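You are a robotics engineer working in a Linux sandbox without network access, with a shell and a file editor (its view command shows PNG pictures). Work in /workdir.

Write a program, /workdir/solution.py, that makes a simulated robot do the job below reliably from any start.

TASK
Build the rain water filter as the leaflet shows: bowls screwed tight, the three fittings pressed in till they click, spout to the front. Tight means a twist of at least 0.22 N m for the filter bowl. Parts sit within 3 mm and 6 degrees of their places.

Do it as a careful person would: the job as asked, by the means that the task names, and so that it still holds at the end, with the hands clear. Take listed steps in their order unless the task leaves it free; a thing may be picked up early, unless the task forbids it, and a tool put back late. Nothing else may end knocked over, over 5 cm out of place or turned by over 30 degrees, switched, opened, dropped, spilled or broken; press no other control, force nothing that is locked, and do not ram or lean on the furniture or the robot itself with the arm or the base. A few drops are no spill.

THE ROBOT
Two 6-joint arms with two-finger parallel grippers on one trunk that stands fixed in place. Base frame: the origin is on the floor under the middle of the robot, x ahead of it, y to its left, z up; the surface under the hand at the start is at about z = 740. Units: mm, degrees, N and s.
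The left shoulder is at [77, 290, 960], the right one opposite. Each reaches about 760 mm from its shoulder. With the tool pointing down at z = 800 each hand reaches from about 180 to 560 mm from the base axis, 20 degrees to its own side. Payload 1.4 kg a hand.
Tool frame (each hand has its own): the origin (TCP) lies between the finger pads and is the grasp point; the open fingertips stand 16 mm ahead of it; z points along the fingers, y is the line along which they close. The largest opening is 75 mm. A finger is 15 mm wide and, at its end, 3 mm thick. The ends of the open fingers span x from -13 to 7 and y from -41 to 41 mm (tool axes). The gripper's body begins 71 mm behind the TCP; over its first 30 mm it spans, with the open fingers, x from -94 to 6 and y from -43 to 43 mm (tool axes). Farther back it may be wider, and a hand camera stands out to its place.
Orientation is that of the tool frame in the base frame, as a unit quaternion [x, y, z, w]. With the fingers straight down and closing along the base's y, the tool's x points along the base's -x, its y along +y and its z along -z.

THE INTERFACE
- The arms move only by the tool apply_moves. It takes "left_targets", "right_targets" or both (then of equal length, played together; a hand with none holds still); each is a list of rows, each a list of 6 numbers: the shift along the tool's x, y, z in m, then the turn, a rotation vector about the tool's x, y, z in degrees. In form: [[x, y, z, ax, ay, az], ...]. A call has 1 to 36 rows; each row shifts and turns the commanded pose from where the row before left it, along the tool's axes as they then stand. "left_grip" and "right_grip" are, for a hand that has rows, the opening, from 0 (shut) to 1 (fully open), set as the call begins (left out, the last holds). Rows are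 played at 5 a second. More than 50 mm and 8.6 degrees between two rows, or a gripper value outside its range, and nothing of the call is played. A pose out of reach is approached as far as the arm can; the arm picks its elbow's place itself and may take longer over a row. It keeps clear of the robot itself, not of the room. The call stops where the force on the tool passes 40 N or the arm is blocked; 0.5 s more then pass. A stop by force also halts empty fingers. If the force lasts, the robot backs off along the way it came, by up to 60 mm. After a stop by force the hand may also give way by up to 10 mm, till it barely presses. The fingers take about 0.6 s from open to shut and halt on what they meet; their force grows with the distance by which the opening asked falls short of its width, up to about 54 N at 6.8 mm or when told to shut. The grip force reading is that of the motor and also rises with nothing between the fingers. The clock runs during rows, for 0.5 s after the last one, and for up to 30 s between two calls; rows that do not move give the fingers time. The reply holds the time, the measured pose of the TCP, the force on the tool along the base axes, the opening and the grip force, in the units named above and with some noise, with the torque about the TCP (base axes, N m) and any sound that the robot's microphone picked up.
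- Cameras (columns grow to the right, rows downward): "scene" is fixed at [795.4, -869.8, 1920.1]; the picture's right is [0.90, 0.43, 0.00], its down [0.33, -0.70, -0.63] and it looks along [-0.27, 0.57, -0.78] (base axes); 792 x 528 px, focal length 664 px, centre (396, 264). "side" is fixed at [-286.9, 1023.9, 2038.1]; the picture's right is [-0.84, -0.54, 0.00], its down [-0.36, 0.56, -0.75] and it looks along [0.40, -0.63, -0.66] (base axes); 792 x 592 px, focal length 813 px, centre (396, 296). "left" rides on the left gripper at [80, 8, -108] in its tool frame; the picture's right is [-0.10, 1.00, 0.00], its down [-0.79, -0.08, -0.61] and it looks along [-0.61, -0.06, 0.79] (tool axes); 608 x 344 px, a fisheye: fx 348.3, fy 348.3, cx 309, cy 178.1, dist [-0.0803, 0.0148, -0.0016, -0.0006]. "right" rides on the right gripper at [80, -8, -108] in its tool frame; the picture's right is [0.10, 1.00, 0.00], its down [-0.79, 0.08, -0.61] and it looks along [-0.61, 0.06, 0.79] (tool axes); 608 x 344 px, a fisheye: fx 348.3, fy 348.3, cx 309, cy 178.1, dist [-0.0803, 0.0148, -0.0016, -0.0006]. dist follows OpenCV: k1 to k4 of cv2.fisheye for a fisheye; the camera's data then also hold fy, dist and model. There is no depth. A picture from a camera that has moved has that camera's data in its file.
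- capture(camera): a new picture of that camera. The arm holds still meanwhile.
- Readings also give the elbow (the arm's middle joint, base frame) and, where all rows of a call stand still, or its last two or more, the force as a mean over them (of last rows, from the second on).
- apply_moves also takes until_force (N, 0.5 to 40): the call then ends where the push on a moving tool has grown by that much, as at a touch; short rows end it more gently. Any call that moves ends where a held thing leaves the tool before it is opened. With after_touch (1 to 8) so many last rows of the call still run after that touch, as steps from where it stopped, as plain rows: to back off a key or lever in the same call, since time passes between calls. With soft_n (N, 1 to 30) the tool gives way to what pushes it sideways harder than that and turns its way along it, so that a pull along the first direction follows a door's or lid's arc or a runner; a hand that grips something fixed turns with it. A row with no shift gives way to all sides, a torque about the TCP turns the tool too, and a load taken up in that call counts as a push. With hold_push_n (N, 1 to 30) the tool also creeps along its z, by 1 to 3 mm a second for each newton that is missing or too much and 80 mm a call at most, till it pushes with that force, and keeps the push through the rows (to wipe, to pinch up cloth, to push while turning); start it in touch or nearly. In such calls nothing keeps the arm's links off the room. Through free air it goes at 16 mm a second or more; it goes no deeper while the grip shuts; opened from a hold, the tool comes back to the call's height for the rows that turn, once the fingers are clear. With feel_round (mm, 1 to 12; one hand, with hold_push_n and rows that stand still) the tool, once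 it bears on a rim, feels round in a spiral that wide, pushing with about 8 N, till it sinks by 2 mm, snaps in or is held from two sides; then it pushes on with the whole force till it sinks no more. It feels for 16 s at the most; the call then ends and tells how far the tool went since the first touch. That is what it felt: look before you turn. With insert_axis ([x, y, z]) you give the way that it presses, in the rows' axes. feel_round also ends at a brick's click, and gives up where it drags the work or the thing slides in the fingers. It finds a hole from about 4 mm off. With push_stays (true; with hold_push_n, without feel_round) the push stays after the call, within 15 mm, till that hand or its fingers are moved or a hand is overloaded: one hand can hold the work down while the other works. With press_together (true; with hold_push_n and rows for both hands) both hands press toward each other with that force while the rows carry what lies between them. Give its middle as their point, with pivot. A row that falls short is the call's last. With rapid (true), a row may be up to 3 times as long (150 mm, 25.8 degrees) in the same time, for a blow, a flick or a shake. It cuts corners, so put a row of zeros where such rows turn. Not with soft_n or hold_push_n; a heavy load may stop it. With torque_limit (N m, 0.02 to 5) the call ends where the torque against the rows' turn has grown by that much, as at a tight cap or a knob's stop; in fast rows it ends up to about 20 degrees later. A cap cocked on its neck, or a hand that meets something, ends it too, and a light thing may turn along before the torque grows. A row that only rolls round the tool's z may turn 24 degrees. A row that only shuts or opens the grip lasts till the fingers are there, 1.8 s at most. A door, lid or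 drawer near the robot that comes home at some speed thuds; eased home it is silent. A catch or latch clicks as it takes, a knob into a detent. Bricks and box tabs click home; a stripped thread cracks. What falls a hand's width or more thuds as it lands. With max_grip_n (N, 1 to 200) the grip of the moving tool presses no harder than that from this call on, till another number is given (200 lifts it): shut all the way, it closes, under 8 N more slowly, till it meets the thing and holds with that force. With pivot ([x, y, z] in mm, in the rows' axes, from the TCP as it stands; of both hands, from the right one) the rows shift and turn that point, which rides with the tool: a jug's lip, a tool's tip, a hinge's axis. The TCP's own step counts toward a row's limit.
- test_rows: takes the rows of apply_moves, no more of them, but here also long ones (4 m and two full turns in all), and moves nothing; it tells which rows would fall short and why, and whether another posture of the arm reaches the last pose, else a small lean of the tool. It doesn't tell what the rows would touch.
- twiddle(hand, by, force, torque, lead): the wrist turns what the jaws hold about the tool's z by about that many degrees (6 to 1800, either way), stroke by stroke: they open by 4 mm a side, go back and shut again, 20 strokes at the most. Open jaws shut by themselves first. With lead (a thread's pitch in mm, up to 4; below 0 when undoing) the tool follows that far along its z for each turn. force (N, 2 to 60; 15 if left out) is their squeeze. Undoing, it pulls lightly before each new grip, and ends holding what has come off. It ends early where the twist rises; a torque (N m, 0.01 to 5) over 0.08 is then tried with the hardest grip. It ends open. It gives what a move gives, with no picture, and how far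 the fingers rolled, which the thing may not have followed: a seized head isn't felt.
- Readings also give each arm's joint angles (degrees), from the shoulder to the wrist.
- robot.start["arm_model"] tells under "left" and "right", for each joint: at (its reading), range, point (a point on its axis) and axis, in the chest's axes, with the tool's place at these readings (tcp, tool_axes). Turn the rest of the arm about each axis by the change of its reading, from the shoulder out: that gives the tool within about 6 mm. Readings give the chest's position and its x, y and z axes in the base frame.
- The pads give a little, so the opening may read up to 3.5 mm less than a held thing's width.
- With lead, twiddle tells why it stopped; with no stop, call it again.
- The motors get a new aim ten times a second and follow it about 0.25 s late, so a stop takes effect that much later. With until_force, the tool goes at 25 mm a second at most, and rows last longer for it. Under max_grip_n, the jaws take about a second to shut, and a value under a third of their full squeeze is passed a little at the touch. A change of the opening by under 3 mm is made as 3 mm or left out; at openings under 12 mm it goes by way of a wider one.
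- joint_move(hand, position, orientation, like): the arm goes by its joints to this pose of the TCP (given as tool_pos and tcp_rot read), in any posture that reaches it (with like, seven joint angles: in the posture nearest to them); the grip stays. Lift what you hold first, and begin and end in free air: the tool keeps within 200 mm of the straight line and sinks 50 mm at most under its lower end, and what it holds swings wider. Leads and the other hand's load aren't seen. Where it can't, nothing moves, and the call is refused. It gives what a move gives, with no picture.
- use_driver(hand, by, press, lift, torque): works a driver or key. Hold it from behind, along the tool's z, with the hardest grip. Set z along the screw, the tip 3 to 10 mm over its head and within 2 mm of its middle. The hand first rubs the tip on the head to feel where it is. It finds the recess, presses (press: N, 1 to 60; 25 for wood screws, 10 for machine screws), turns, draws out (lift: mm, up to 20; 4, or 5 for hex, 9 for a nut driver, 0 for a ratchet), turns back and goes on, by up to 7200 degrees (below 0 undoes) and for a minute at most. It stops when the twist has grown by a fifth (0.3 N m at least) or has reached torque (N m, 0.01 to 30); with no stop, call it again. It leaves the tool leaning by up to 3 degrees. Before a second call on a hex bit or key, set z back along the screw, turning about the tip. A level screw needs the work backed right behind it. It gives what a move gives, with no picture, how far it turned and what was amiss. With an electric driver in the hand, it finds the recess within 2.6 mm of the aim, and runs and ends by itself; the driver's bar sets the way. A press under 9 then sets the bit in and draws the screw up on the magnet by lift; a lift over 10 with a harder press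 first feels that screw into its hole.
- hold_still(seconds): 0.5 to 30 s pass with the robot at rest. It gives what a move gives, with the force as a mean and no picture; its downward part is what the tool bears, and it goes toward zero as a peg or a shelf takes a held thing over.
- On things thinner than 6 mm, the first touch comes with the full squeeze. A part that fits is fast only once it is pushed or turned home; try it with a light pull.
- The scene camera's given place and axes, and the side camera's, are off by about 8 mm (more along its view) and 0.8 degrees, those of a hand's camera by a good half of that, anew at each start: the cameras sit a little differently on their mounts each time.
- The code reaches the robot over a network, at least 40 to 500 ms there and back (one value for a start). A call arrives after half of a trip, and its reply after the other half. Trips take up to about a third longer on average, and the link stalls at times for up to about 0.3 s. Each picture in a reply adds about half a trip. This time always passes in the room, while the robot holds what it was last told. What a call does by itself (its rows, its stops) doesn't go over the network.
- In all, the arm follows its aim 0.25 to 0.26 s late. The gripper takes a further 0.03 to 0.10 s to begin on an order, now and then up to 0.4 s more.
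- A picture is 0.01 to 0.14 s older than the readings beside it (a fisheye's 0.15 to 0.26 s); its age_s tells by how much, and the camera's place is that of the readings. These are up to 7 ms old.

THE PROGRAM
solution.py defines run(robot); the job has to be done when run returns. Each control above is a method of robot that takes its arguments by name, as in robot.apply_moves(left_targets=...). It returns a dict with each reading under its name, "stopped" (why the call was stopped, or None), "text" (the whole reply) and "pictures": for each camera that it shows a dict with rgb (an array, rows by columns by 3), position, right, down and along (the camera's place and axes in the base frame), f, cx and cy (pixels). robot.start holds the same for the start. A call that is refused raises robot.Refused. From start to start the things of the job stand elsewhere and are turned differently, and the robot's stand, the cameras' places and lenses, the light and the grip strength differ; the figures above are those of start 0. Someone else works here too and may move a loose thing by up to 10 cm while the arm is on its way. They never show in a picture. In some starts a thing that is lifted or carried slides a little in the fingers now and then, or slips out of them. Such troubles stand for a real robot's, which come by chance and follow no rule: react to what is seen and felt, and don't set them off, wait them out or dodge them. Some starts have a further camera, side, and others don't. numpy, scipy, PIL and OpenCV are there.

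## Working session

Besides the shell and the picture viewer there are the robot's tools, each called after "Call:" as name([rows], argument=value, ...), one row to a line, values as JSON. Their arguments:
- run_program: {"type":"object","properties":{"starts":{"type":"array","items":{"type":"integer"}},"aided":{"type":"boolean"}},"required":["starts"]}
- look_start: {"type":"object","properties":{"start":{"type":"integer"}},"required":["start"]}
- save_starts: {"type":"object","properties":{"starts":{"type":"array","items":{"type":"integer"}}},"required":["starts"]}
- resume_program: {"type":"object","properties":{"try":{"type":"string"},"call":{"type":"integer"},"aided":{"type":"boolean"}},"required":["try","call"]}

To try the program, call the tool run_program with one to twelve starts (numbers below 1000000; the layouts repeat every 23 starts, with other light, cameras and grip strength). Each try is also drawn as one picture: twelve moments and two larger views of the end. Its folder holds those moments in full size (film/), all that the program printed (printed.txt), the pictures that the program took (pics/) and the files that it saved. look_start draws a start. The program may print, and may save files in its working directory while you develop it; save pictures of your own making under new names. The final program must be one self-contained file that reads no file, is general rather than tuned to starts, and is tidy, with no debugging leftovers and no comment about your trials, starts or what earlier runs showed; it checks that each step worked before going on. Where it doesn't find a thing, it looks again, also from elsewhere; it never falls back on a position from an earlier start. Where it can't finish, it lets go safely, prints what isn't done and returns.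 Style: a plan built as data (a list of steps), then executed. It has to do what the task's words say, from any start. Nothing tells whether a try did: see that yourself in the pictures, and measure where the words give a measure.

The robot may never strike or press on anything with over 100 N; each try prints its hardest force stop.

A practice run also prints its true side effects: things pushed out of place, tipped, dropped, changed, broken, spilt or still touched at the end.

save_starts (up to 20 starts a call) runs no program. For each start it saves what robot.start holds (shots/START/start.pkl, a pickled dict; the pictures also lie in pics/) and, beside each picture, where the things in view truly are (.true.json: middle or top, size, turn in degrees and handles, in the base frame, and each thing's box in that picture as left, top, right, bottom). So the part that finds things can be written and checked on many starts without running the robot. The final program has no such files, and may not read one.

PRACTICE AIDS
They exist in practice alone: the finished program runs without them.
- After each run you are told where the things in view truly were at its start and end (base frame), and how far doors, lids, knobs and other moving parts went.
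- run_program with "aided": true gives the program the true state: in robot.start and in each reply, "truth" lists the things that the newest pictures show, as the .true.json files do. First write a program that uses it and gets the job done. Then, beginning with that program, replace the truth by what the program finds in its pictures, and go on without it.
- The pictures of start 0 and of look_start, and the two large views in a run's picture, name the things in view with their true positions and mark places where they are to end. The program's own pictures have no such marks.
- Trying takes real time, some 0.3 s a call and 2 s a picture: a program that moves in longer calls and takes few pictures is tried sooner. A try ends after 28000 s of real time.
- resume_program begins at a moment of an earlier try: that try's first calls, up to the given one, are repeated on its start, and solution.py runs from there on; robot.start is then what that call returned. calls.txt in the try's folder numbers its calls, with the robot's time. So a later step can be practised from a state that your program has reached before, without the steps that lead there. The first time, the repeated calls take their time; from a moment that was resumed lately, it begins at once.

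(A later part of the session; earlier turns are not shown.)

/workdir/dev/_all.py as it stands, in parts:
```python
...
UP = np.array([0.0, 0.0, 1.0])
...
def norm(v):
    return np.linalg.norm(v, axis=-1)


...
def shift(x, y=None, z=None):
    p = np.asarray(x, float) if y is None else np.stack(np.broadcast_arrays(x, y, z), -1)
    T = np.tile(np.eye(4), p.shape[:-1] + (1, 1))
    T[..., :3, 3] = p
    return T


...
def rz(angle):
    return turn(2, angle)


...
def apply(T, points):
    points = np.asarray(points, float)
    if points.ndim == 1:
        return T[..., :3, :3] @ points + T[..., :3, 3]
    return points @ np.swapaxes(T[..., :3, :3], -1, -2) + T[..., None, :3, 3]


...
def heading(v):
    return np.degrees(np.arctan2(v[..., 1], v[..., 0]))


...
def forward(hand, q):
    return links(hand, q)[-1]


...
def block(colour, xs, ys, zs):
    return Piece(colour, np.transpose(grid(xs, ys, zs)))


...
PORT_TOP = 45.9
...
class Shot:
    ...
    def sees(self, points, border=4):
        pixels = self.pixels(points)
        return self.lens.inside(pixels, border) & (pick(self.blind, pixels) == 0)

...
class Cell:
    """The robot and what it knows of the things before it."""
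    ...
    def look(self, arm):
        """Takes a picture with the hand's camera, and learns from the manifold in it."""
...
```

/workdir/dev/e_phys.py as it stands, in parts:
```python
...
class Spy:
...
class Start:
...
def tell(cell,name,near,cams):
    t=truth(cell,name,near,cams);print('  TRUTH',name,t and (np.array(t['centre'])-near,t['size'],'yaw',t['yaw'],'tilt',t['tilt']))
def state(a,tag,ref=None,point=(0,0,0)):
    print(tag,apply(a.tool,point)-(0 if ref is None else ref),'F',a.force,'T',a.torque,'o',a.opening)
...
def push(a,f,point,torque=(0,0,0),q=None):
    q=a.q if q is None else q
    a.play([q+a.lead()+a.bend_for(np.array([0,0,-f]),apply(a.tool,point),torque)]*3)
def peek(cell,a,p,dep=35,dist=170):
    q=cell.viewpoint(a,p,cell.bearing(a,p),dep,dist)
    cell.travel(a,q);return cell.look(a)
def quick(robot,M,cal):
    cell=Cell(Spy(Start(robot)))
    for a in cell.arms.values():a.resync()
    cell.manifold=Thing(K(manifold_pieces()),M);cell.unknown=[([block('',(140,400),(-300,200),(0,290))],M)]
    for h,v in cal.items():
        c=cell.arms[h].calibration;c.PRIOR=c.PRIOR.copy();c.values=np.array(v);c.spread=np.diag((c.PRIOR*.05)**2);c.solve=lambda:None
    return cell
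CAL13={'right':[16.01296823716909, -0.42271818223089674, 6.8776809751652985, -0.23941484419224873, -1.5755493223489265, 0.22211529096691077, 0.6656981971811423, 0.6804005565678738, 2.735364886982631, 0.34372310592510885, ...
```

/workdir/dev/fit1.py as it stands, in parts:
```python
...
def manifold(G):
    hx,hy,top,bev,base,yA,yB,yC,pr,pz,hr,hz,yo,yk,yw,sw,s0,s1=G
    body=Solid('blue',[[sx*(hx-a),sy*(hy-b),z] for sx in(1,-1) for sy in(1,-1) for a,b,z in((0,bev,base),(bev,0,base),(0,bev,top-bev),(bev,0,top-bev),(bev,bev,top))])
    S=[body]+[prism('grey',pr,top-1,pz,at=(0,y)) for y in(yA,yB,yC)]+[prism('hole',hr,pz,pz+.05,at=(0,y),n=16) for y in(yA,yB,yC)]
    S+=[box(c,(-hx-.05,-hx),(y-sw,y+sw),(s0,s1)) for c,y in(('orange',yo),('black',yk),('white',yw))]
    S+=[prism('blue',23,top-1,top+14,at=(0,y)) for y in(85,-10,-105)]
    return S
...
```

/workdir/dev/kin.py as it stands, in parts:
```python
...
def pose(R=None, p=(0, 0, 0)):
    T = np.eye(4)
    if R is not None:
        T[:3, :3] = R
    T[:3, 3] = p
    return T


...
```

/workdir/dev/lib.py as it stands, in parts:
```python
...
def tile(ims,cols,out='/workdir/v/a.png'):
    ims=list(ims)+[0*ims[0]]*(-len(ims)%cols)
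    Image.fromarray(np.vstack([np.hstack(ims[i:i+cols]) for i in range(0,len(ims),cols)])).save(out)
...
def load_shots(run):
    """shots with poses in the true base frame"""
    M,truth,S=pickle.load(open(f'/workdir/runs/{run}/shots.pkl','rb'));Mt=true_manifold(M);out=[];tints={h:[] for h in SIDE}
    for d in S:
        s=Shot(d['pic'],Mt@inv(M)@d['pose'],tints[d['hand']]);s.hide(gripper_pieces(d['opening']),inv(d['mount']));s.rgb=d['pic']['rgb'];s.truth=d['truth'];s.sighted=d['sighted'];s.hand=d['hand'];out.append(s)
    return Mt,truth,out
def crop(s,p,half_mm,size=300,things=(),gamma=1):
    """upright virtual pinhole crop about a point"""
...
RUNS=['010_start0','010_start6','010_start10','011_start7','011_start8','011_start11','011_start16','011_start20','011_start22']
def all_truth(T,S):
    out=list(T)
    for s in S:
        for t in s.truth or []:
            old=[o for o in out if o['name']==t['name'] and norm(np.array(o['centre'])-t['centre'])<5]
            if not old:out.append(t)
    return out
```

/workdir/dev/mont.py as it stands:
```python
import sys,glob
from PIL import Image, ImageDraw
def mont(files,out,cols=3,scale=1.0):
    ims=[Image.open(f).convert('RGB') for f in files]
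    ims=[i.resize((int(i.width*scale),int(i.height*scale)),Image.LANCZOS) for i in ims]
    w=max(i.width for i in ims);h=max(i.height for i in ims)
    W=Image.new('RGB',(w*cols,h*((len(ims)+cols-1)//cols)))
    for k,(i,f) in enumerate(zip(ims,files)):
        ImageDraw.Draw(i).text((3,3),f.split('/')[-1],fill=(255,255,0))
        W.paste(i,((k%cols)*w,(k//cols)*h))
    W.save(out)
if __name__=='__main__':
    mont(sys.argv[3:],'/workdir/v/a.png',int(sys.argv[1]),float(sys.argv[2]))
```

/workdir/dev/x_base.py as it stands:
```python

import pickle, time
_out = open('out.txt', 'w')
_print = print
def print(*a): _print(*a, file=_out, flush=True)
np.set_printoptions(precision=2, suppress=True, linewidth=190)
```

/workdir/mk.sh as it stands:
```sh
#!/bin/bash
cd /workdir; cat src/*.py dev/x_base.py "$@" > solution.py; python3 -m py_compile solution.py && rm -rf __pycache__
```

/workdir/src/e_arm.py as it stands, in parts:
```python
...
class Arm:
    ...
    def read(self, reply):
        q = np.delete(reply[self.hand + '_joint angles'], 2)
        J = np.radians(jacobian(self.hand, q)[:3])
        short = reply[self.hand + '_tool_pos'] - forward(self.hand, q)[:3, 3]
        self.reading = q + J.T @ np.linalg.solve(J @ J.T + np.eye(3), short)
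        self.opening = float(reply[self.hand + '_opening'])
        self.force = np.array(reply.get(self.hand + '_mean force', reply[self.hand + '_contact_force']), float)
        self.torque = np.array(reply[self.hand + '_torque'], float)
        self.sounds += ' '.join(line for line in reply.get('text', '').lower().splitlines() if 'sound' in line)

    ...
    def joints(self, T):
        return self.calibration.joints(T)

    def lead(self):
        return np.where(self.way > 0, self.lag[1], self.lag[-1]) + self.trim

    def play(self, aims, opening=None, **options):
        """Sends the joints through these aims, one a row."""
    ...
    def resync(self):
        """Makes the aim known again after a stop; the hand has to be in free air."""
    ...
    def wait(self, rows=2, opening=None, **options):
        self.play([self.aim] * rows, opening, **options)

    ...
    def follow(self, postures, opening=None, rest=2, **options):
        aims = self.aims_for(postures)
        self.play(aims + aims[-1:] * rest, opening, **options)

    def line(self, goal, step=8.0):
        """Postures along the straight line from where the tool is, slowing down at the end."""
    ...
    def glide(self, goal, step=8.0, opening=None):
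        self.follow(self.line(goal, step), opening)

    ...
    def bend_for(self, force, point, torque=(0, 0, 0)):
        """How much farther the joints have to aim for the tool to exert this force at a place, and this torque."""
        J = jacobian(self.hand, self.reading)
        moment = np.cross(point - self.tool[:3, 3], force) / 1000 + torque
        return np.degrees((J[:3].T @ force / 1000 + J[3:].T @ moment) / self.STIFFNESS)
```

Call:
resume_program(try="014_start13", call=586, aided=true)

```text
start 13: the program crashed; ended at 1010 s after 45 calls; force stops 0; side effects: fb spout is still touched; picture: runs/015_start13/film.png
truly, at the start (base frame, mm): rubber seal middle [292.0, 122.0, 759.0], turned -87.0 degrees; pleated cartridge middle [538.0, 212.0, 781.0], turned 41.0 degrees; rubber seal middle [297.0, 32.0, 759.0], turned -87.0 degrees; carbon cartridge middle [630.0, 287.0, 781.0], turned 23.0 degrees; rubber seal middle [302.0, -58.0, 759.0], turned -87.0 degrees; resin cartridge middle [435.0, 291.0, 781.0], turned 178.0 degrees; filter bowl middle [544.0, -361.0, 789.0], turned -78.0 degrees; filter bowl middle [518.0, -472.0, 789.0], turned -86.0 degrees; filter bowl middle [439.0, -372.0, 789.0], turned -80.0 degrees; hose tail middle [371.0, -49.0, 750.0], turned 73.0 degrees; pressure gauge middle [561.0, -573.0, 760.0], turned -165.0 degrees; outlet spout middle [310.0, -301.0, 775.0], turned -28.0 degrees; seal rest middle [297.0, 32.0, 748.0], turned -87.0 degrees; fittings holder middle [317.0, -217.0, 751.0], turned -88.0 degrees
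truly, at the end (base frame, mm): rubber seal middle [490.0, -6.0, 775.0], turned -90.0 degrees; pleated cartridge middle [490.0, -5.0, 813.0], turned 15.0 degrees; rubber seal middle [490.0, -100.0, 775.0], turned -83.0 degrees; carbon cartridge middle [491.0, -100.0, 813.0], turned -19.0 degrees; rubber seal middle [307.0, -67.0, 759.0], turned -89.0 degrees; resin cartridge middle [435.0, 291.0, 781.0], turned 178.0 degrees; filter bowl middle [544.0, -361.0, 789.0], turned -78.0 degrees; filter bowl middle [518.0, -472.0, 789.0], turned -86.0 degrees; filter bowl middle [490.0, -100.0, 827.0], turned -82.0 degrees; hose tail middle [371.0, -49.0, 750.0], turned 73.0 degrees; pressure gauge middle [561.0, -573.0, 760.0], turned -165.0 degrees; outlet spout middle [469.0, -268.0, 800.0], turned -91.0 degrees; fittings holder middle [319.0, -217.0, 751.0], turned -87.0 degrees; leaflet middle [712.0, -153.0, 873.0], turned -92.0 degrees; seal rest middle [297.0, 32.0, 748.0], turned -87.0 degrees
Traceback (most recent call last):
  File "solution.py", line 1090, in run
    push(a,f,pt);state(a,'push %d'%f,port,pt);tell(cell,name,port,['right'])
    ~~~~^^^^^^^^
  File "solution.py", line 1066, in push
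    a.play([q+a.lead()+a.bend_for(np.array([0,0,-f]),apply(a.tool,point),torque)]*3)
    ~~~~~~^^^^^^^^^^^^^^^^^^^^^^^^^^^^^^^^^^^^^^^^^^^^^^^^^^^^^^^^^^^^^^^^^^^^^^^^^^
  File "solution.py", line 709, in play
    raise Trouble(f"the {self.hand} arm was stopped: {reply['stopped']}")
<run_path>.Trouble: the right arm was stopped: stopped in row 3 (right hand): the arm was blocked; the commanded pose is now the measured one
```

```bash
cd /workdir; cat runs/015_start13/out.txt | sed 's/array//; s/\[21.0, 63.0, 52.0\]//; s/outlet spout//' | cut -c1-200 | head -120
```

```text
shut [-0.14 -0.11 36.95] F [ 0.4  -1.67  3.2 ] T [0.01 0.11 0.06] o 19.6
  TRUTH  (([ -9.98, -19.3 ,  25.21]), , 'yaw', -29.0, 'tilt', 4)
hover [ 0.99 -1.04  5.13] F [ 0.05 -1.08  2.37] T [0.08 0.03 0.07] o 19.6
  TRUTH  (([-23. ,   0. ,  28.1]), , 'yaw', -91.0, 'tilt', 3)
   feel 3.1 [-0.8  -0.87 -0.92] [ 1.2 -1.3  3.5]
   feel 1.1 [ 1.04 -0.43  1.18] [-9.8 -0.2  0.2]
   feel -0.9 [1.57 0.13 0.31] [ 0.  -0.8  3. ]
   feel -2.9 [1.46 0.12 1.71] [-4.2 -1.1  3.6]
   feel -4.9 [1.48 0.01 3.51] [-3.8 -1.8  4.4]
True
down [ 1.75  0.16 -0.77] F [-0.3 -0.3  1.4] T [-0.02  0.05 -0.06] o 19.6
  TRUTH  (([-22. ,   1. ,  22.1]), , 'yaw', -91.0, 'tilt', 3)
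push 3 [ 2.02 -0.08 -6.7 ] F [ 1.03 -0.93  2.98] T [ 0.01  0.06 -0.05] o 19.6
  TRUTH  (([-22. ,   1. ,  17.1]), , 'yaw', -91.0, 'tilt', 3)
push 6 [  2.43  -0.4  -10.37] F [ 2.63 -0.82  7.89] T [ 0.    0.17 -0.07] o 19.6
  TRUTH  (([-22. ,   0. ,  14.1]), , 'yaw', -91.0, 'tilt', 4)
push 9 [  1.92  -0.52 -11.84] F [-0.47 -0.68 10.77] T [-0.03  0.18 -0.07] o 19.6
  TRUTH  (([-22. ,   0. ,  14.1]), , 'yaw', -91.0, 'tilt', 4)
   TEXT heard: snap
push 12 [  2.19  -0.7  -13.05] F [ 4.1  -0.67 15.43] T [ 0.05  0.4  -0.04] o 19.6
  TRUTH  (([-22. ,   0. ,  13.1]), , 'yaw', -91.0, 'tilt', 3)
push 15 [  2.18  -0.68 -13.74] F [ 3.01 -0.83 18.48] T [ 0.03  0.45 -0.11] o 19.6
  TRUTH  (([-22. ,   0. ,  13.1]), , 'yaw', -91.0, 'tilt', 3)
push 18 [  1.62  -0.64 -14.82] F [ 4.19 -0.37 21.25] T [-0.04  0.53 -0.09] o 19.6
  TRUTH  (([-22. ,   0. ,  13.1]), , 'yaw', -91.0, 'tilt', 3)
push 21 [  1.26  -0.72 -16.  ] F [ 1.79 -1.   23.1 ] T [ 0.03  0.35 -0.07] o 19.6
  TRUTH  (([-21. ,   0. ,  13.1]), , 'yaw', -91.0, 'tilt', 2)
push 24 [ -0.09  -0.91 -17.57] F [ 0.46 -1.09 26.33] T [ 0.    0.46 -0.09] o 19.6
  TRUTH  (([-21. ,   0. ,  13.1]), , 'yaw', -91.0, 'tilt', 2)
push 27 [ -0.88  -1.36 -20.8 ] F [ 1.61 -1.04 28.84] T [ 0.02  0.47 -0.04] o 19.6
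  TRUTH  (([-21. ,   0. ,  14.1]), , 'yaw', -91.0, 'tilt', 1)
push 30 [ -1.74  -1.14 -22.95] F [ 3.89 -0.58 32.07] T [-0.02  0.41 -0.12] o 19.6
  TRUTH  (([-21. ,   0. ,  14.1]), , 'yaw', -91.0, 'tilt', 1)
   TEXT stops so far: 1
   TEXT stopped in row 3 (right hand): the arm was blocked; the commanded pose is now the measured one
```

```bash
cd /workdir; sed -i "s/for a in cell.arms.values():a.resync()\n    cell.manifold/XX/" dev/e_phys.py; python3 - <<'EOF'
s=open('/workdir/dev/e_phys.py').read()
s=s.replace("""def quick(robot,M,cal):
    cell=Cell(Spy(Start(robot)))
    for a in cell.arms.values():a.resync()""","""def quick(robot,M,cal,sync=True):
    cell=Cell(Spy(Start(robot)))
    for a in cell.arms.values():
        if sync:a.resync()""")
open('/workdir/dev/e_phys.py','w').write(s)
s=open('/workdir/src/e_arm.py').read()
s=s.replace("if 'sound' in line","if line.startswith('heard')")
open('/workdir/src/e_arm.py','w').write(s)
EOF
cat > dev/e11.py <<'EOF'
def run(robot):
    print(robot.start['text'])
    cell=quick(robot,shift(490,-90,740),CAL13,False);a=cell.arms['right'];M=cell.manifold.pose
    name='outlet spout';port=apply(M,(0,-178,PORT_TOP));pt=np.array([-2,0,4.])+[0,0,37]
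    print('err at 30,34',[norm(forward('right',a.q+a.bend_for(np.array([0,0,-f]),port))[:3,3]-forward('right',a.q)[:3,3]) for f in(30,34)])
    a.wait(3);state(a,'after',port,pt);print(a.aim-a.reading);tell(cell,name,port,['right'])
    for f in(0,-4,-8):push(a,f,pt);state(a,'pull %d'%f,port,pt);tell(cell,name,port,['right'])
    push(a,0,pt);T=a.tool
    for d in(4,8,12,16,8,0):
        a.follow([a.joints(shift(port)@rz(d)@shift(-port)@T)]*2);state(a,'turn %d'%d,port,pt);tell(cell,name,port,['right'])
    a.wait(5,45);tell(cell,name,port,['right']);a.glide(shift(0,0,45)@a.tool);cell.look(a);tell(cell,name,port,['right'])
    print('aim-reading',a.aim-a.reading,a.lead());a.resync();print('aim-reading',a.aim-a.reading)
    for y in(0,):
        for d in (3,3,-3,-3):a.play([a.aim+d]*4);print(a.aim-a.reading)
    for p,dep,dist in((port+UP*20,25,150),(port+UP*20,65,150),(apply(M,(0,-10,70)),20,200),(apply(M,(0,-10,70)),45,200)):peek(cell,a,p,dep,dist)
EOF
./mk.sh dev/e_phys.py dev/e11.py; tail -1 runs/015_start13/calls.txt
```

```text
631 1010.3 s apply_moves
```

Call:
resume_program(try="015_start13", call=631, aided=true)

```text
start 13: the program ran to its end; ended at 1069 s after 39 calls; force stops 0; side effects: none; picture: runs/016_start13/film.png
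truly, at the start (base frame, mm): rubber seal middle [292.0, 122.0, 759.0], turned -87.0 degrees; pleated cartridge middle [538.0, 212.0, 781.0], turned 41.0 degrees; rubber seal middle [297.0, 32.0, 759.0], turned -87.0 degrees; carbon cartridge middle [630.0, 287.0, 781.0], turned 23.0 degrees; rubber seal middle [302.0, -58.0, 759.0], turned -87.0 degrees; resin cartridge middle [435.0, 291.0, 781.0], turned 178.0 degrees; filter bowl middle [544.0, -361.0, 789.0], turned -78.0 degrees; filter bowl middle [518.0, -472.0, 789.0], turned -86.0 degrees; filter bowl middle [439.0, -372.0, 789.0], turned -80.0 degrees; hose tail middle [371.0, -49.0, 750.0], turned 73.0 degrees; pressure gauge middle [561.0, -573.0, 760.0], turned -165.0 degrees; outlet spout middle [310.0, -301.0, 775.0], turned -28.0 degrees; seal rest middle [297.0, 32.0, 748.0], turned -87.0 degrees; fittings holder middle [317.0, -217.0, 751.0], turned -88.0 degrees
truly, at the end (base frame, mm): rubber seal middle [490.0, -6.0, 775.0], turned -90.0 degrees; pleated cartridge middle [490.0, -5.0, 813.0], turned 15.0 degrees; rubber seal middle [490.0, -100.0, 775.0], turned -83.0 degrees; carbon cartridge middle [491.0, -100.0, 813.0], turned -19.0 degrees; rubber seal middle [307.0, -67.0, 759.0], turned -89.0 degrees; resin cartridge middle [435.0, 291.0, 781.0], turned 178.0 degrees; filter bowl middle [544.0, -361.0, 789.0], turned -78.0 degrees; filter bowl middle [518.0, -472.0, 789.0], turned -86.0 degrees; filter bowl middle [490.0, -100.0, 827.0], turned -82.0 degrees; hose tail middle [371.0, -49.0, 750.0], turned 73.0 degrees; pressure gauge middle [561.0, -573.0, 760.0], turned -165.0 degrees; outlet spout middle [469.0, -268.0, 800.0], turned -91.0 degrees; fittings holder middle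 [319.0, -217.0, 751.0], turned -87.0 degrees; leaflet middle [712.0, -153.0, 873.0], turned -92.0 degrees; seal rest middle [297.0, 32.0, 748.0], turned -87.0 degrees
```

```bash
cd /workdir; cat runs/016_start13/out.txt | sed 's/array//; s/\[21.0, 63.0, 52.0\]//; s/outlet spout//' | cut -c1-200 | head -120; python3 dev/mont.py 2 1 $(ls runs/016_start13/pics/*right.png | tail -4)
```

```text
time: 1010.3
left_tool_pos: [263.0, 464.1, 1022.2]
left_tcp_rot: [-0.324, 0.942, 0.035, 0.082]
left_contact_force: [-0.4, -0.2, -0.1]
left_mean force: [0.29, 0.1, -0.24]
left_torque: [0.02, 0.0, 0.01]
left_opening: 74.9
left_finger_force: 0.0
left_joint angles: [-38.4, -1.5, 0.0, 95.5, 75.7, 90.7, -0.6]
left_elbow: [70.3, 307.9, 1224.0]
right_tool_pos: [491.7, -266.5, 812.1]
right_tcp_rot: [-0.008, 0.997, 0.006, 0.071]
right_contact_force: [-1.7, 0.7, 6.4]
right_mean force: [4.14, -1.01, 35.27]
right_torque: [-0.12, 0.27, 0.02]
right_opening: 19.6
right_finger_force: 50.2
right_joint angles: [4.1, 45.0, 0.0, 79.9, 46.9, 89.8, 3.1]
right_elbow: [266.0, -285.3, 1147.0]
right joints allow a turn about the tool's z of: [120.0, -120.0]
chest position: [-0.1, 0.2, 960.0]
chest axes: [[1.0, 0.0, 0.0001], [0.0, 1.0, -0.0001], [-0.0001, 0.0001, 1.0]]
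stops so far: 1
stopped in row 3 (right hand): the arm was blocked; the commanded pose is now the measured one
err at 30,34 [np.float64(93.40144264332818), np.float64(105.63294629645743)]
   TEXT stops so far: 1
after [  6.92   0.3  -11.25] F [-2.13 -0.46  4.79] T [-0.01  0.04  0.01] o 19.6
[ 0.02  0.07  0.07 -0.02  0.03 -0.01]
  TRUTH  (([-21. ,   0. ,  14.1]), , 'yaw', -91.0, 'tilt', 0)
   TEXT stops so far: 1
pull 0 [  6.89  -0.35 -11.67] F [-1.4  -1.03  6.6 ] T [0.05 0.18 0.05] o 19.6
  TRUTH  (([-21. ,   0. ,  14.1]), , 'yaw', -91.0, 'tilt', 0)
   TEXT stops so far: 1
pull -4 [  7.02   0.02 -11.31] F [ 0.97 -0.39  5.15] T [0.1  0.07 0.11] o 19.6
  TRUTH  (([-21. ,   0. ,  14.1]), , 'yaw', -91.0, 'tilt', 0)
   TEXT stops so far: 1
pull -8 [  6.64   0.   -11.11] F [-3.7  -0.98  0.7 ] T [ 0.05 -0.03  0.04] o 19.6
  TRUTH  (([-21. ,   0. ,  14.1]), , 'yaw', -91.0, 'tilt', 0)
   TEXT stops so far: 1
   TEXT stops so far: 1
turn 4 [  7.15  -0.21 -11.77] F [-3.66 -0.81  6.56] T [ 0.02  0.   -0.58] o 19.6
  TRUTH  (([-21. ,   0. ,  14.1]), , 'yaw', -91.0, 'tilt', 0)
   TEXT stops so far: 1
turn 8 [  7.     0.35 -11.75] F [-0.35 -0.49  7.04] T [-0.1   0.05 -0.53] o 19.6
  TRUTH  (([-21. ,   0. ,  14.1]), , 'yaw', -91.0, 'tilt', 0)
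   TEXT stops so far: 1
turn 12 [  5.94   0.91 -11.84] F [-0.6  -0.12  6.82] T [-0.06  0.02 -0.57] o 19.5
  TRUTH  (([-21. ,   0. ,  14.1]), , 'yaw', -91.0, 'tilt', 0)
   TEXT stops so far: 1
turn 16 [  6.6    1.29 -11.04] F [7.02 0.67 3.55] T [-0.17  0.13 -0.75] o 19.5
  TRUTH  (([-21. ,   0. ,  14.1]), , 'yaw', -90.0, 'tilt', 0)
   TEXT stops so far: 1
turn 8 [  6.2    0.68 -11.36] F [2.82 0.   2.49] T [0.03 0.1  0.48] o 19.5
  TRUTH  (([-21. ,   0. ,  14.1]), , 'yaw', -91.0, 'tilt', 0)
   TEXT stops so far: 1
turn 0 [  7.55  -0.06 -11.88] F [-9.76 -1.36  4.82] T [0.2  0.09 0.75] o 19.5
  TRUTH  (([-21. ,   0. ,  14.1]), , 'yaw', -91.0, 'tilt', 0)
   TEXT stops so far: 1
  TRUTH  (([-21. ,   0. ,  14.1]), , 'yaw', -91.0, 'tilt', 0)
   TEXT stops so far: 1
  TRUTH  (([-21. ,   0. ,  14.1]), , 'yaw', -91.0, 'tilt', 0)
aim-reading [-0.31 -3.02 -1.76  1.31  0.52  0.36] [-0.45 -1.6  -1.2   0.85  0.6   0.55]
aim-reading [-0.02 -0.06 -0.01  0.06  0.11 -0.  ]
   TEXT stops so far: 1
[0.23 1.06 0.69 0.31 0.49 0.6 ]
   TEXT stops so far: 1
[ 0.35  1.98  1.22  0.44 -0.52  0.3 ]
   TEXT stops so far: 1
[-0.36 -0.7  -0.42 -1.02 -0.92 -0.59]
   TEXT stops so far: 1
[-0.34 -1.57 -0.39 -0.55 -0.82 -0.49]
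   TEXT stops so far: 1
   TEXT stops so far: 1
   TEXT stops so far: 1
   TEXT stops so far: 1
```

View /workdir/v/a.png

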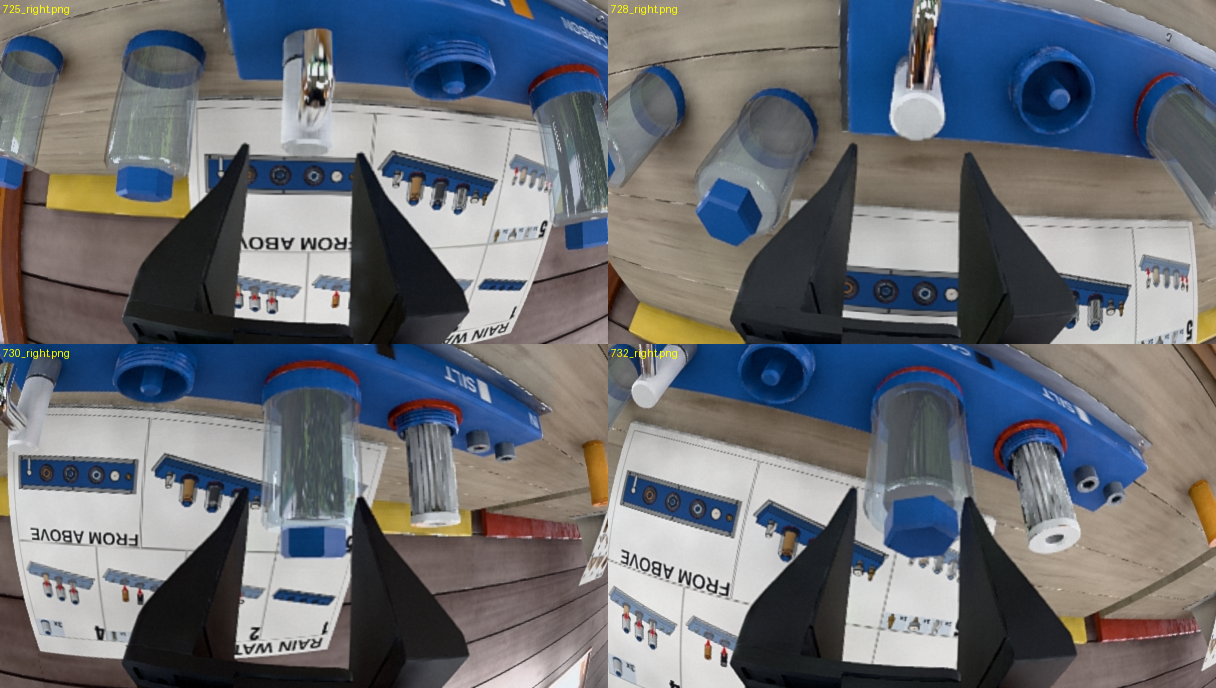

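```bash
cd /workdir; export OMP_NUM_THREADS=1 OPENBLAS_NUM_THREADS=1; cat > dev/t9.py <<'EOF'
exec(open('/workdir/dev/lib.py').read())
ims=[]
for r in RUNS[:9:2]:
    M,T,S=load_shots(r);T=all_truth(T,S)
    for t in T:
        if t['name'] in('leaflet',):print(r,M[:2,3],t)
r='011_start8';M,T,S=load_shots(r);T=all_truth(T,S)
for n,half in(('leaflet',260),('seal rest',150),('fittings holder',110)):
    t=[t for t in T if t['name']==n][0];p=np.array(t['centre'],float)
    c=[s for s in S if s.sees(p[None]).all()];c=sorted(c,key=lambda s:heading(p-s.pose[:3,3]))
    c=[c[0],c[len(c)//2],c[-1]]
    ims+=[crop(s,p,half,400,[([block('x',*[(-a/2,a/2) for a in t['size']])],shift(p)@rz(t['yaw']))]) for s in c]
tile(ims,3)
EOF
python3 dev/t9.py
```

```text
010_start0 [ 490. -140.] {'name': 'leaflet', 'centre': [763.0, -135.0, 873.0], 'size': [420.0, 193.0, 265.0], 'yaw': -96.0, 'tilt': 0, 'foot_top_z': [740.0, 1005.0]}
010_start10 [ 540. -190.] {'name': 'leaflet', 'centre': [816.0, -160.0, 873.0], 'size': [420.0, 193.0, 265.0], 'yaw': -82.0, 'tilt': 0, 'foot_top_z': [740.0, 1005.0]}
011_start8 [540. -40.] {'name': 'leaflet', 'centre': [758.0, -25.0, 873.0], 'size': [420.0, 193.0, 265.0], 'yaw': -86.0, 'tilt': 0, 'foot_top_z': [740.0, 1005.0]}
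011_start16 [490.  10.] {'name': 'leaflet', 'centre': [762.0, 12.0, 873.0], 'size': [420.0, 193.0, 265.0], 'yaw': -93.0, 'tilt': 0, 'foot_top_z': [740.0, 1005.0]}
011_start22 [590.  10.] {'name': 'leaflet', 'centre': [806.0, -82.0, 873.0], 'size': [420.0, 193.0, 265.0], 'yaw': -90.0, 'tilt': 0, 'foot_top_z': [740.0, 1005.0]}
```

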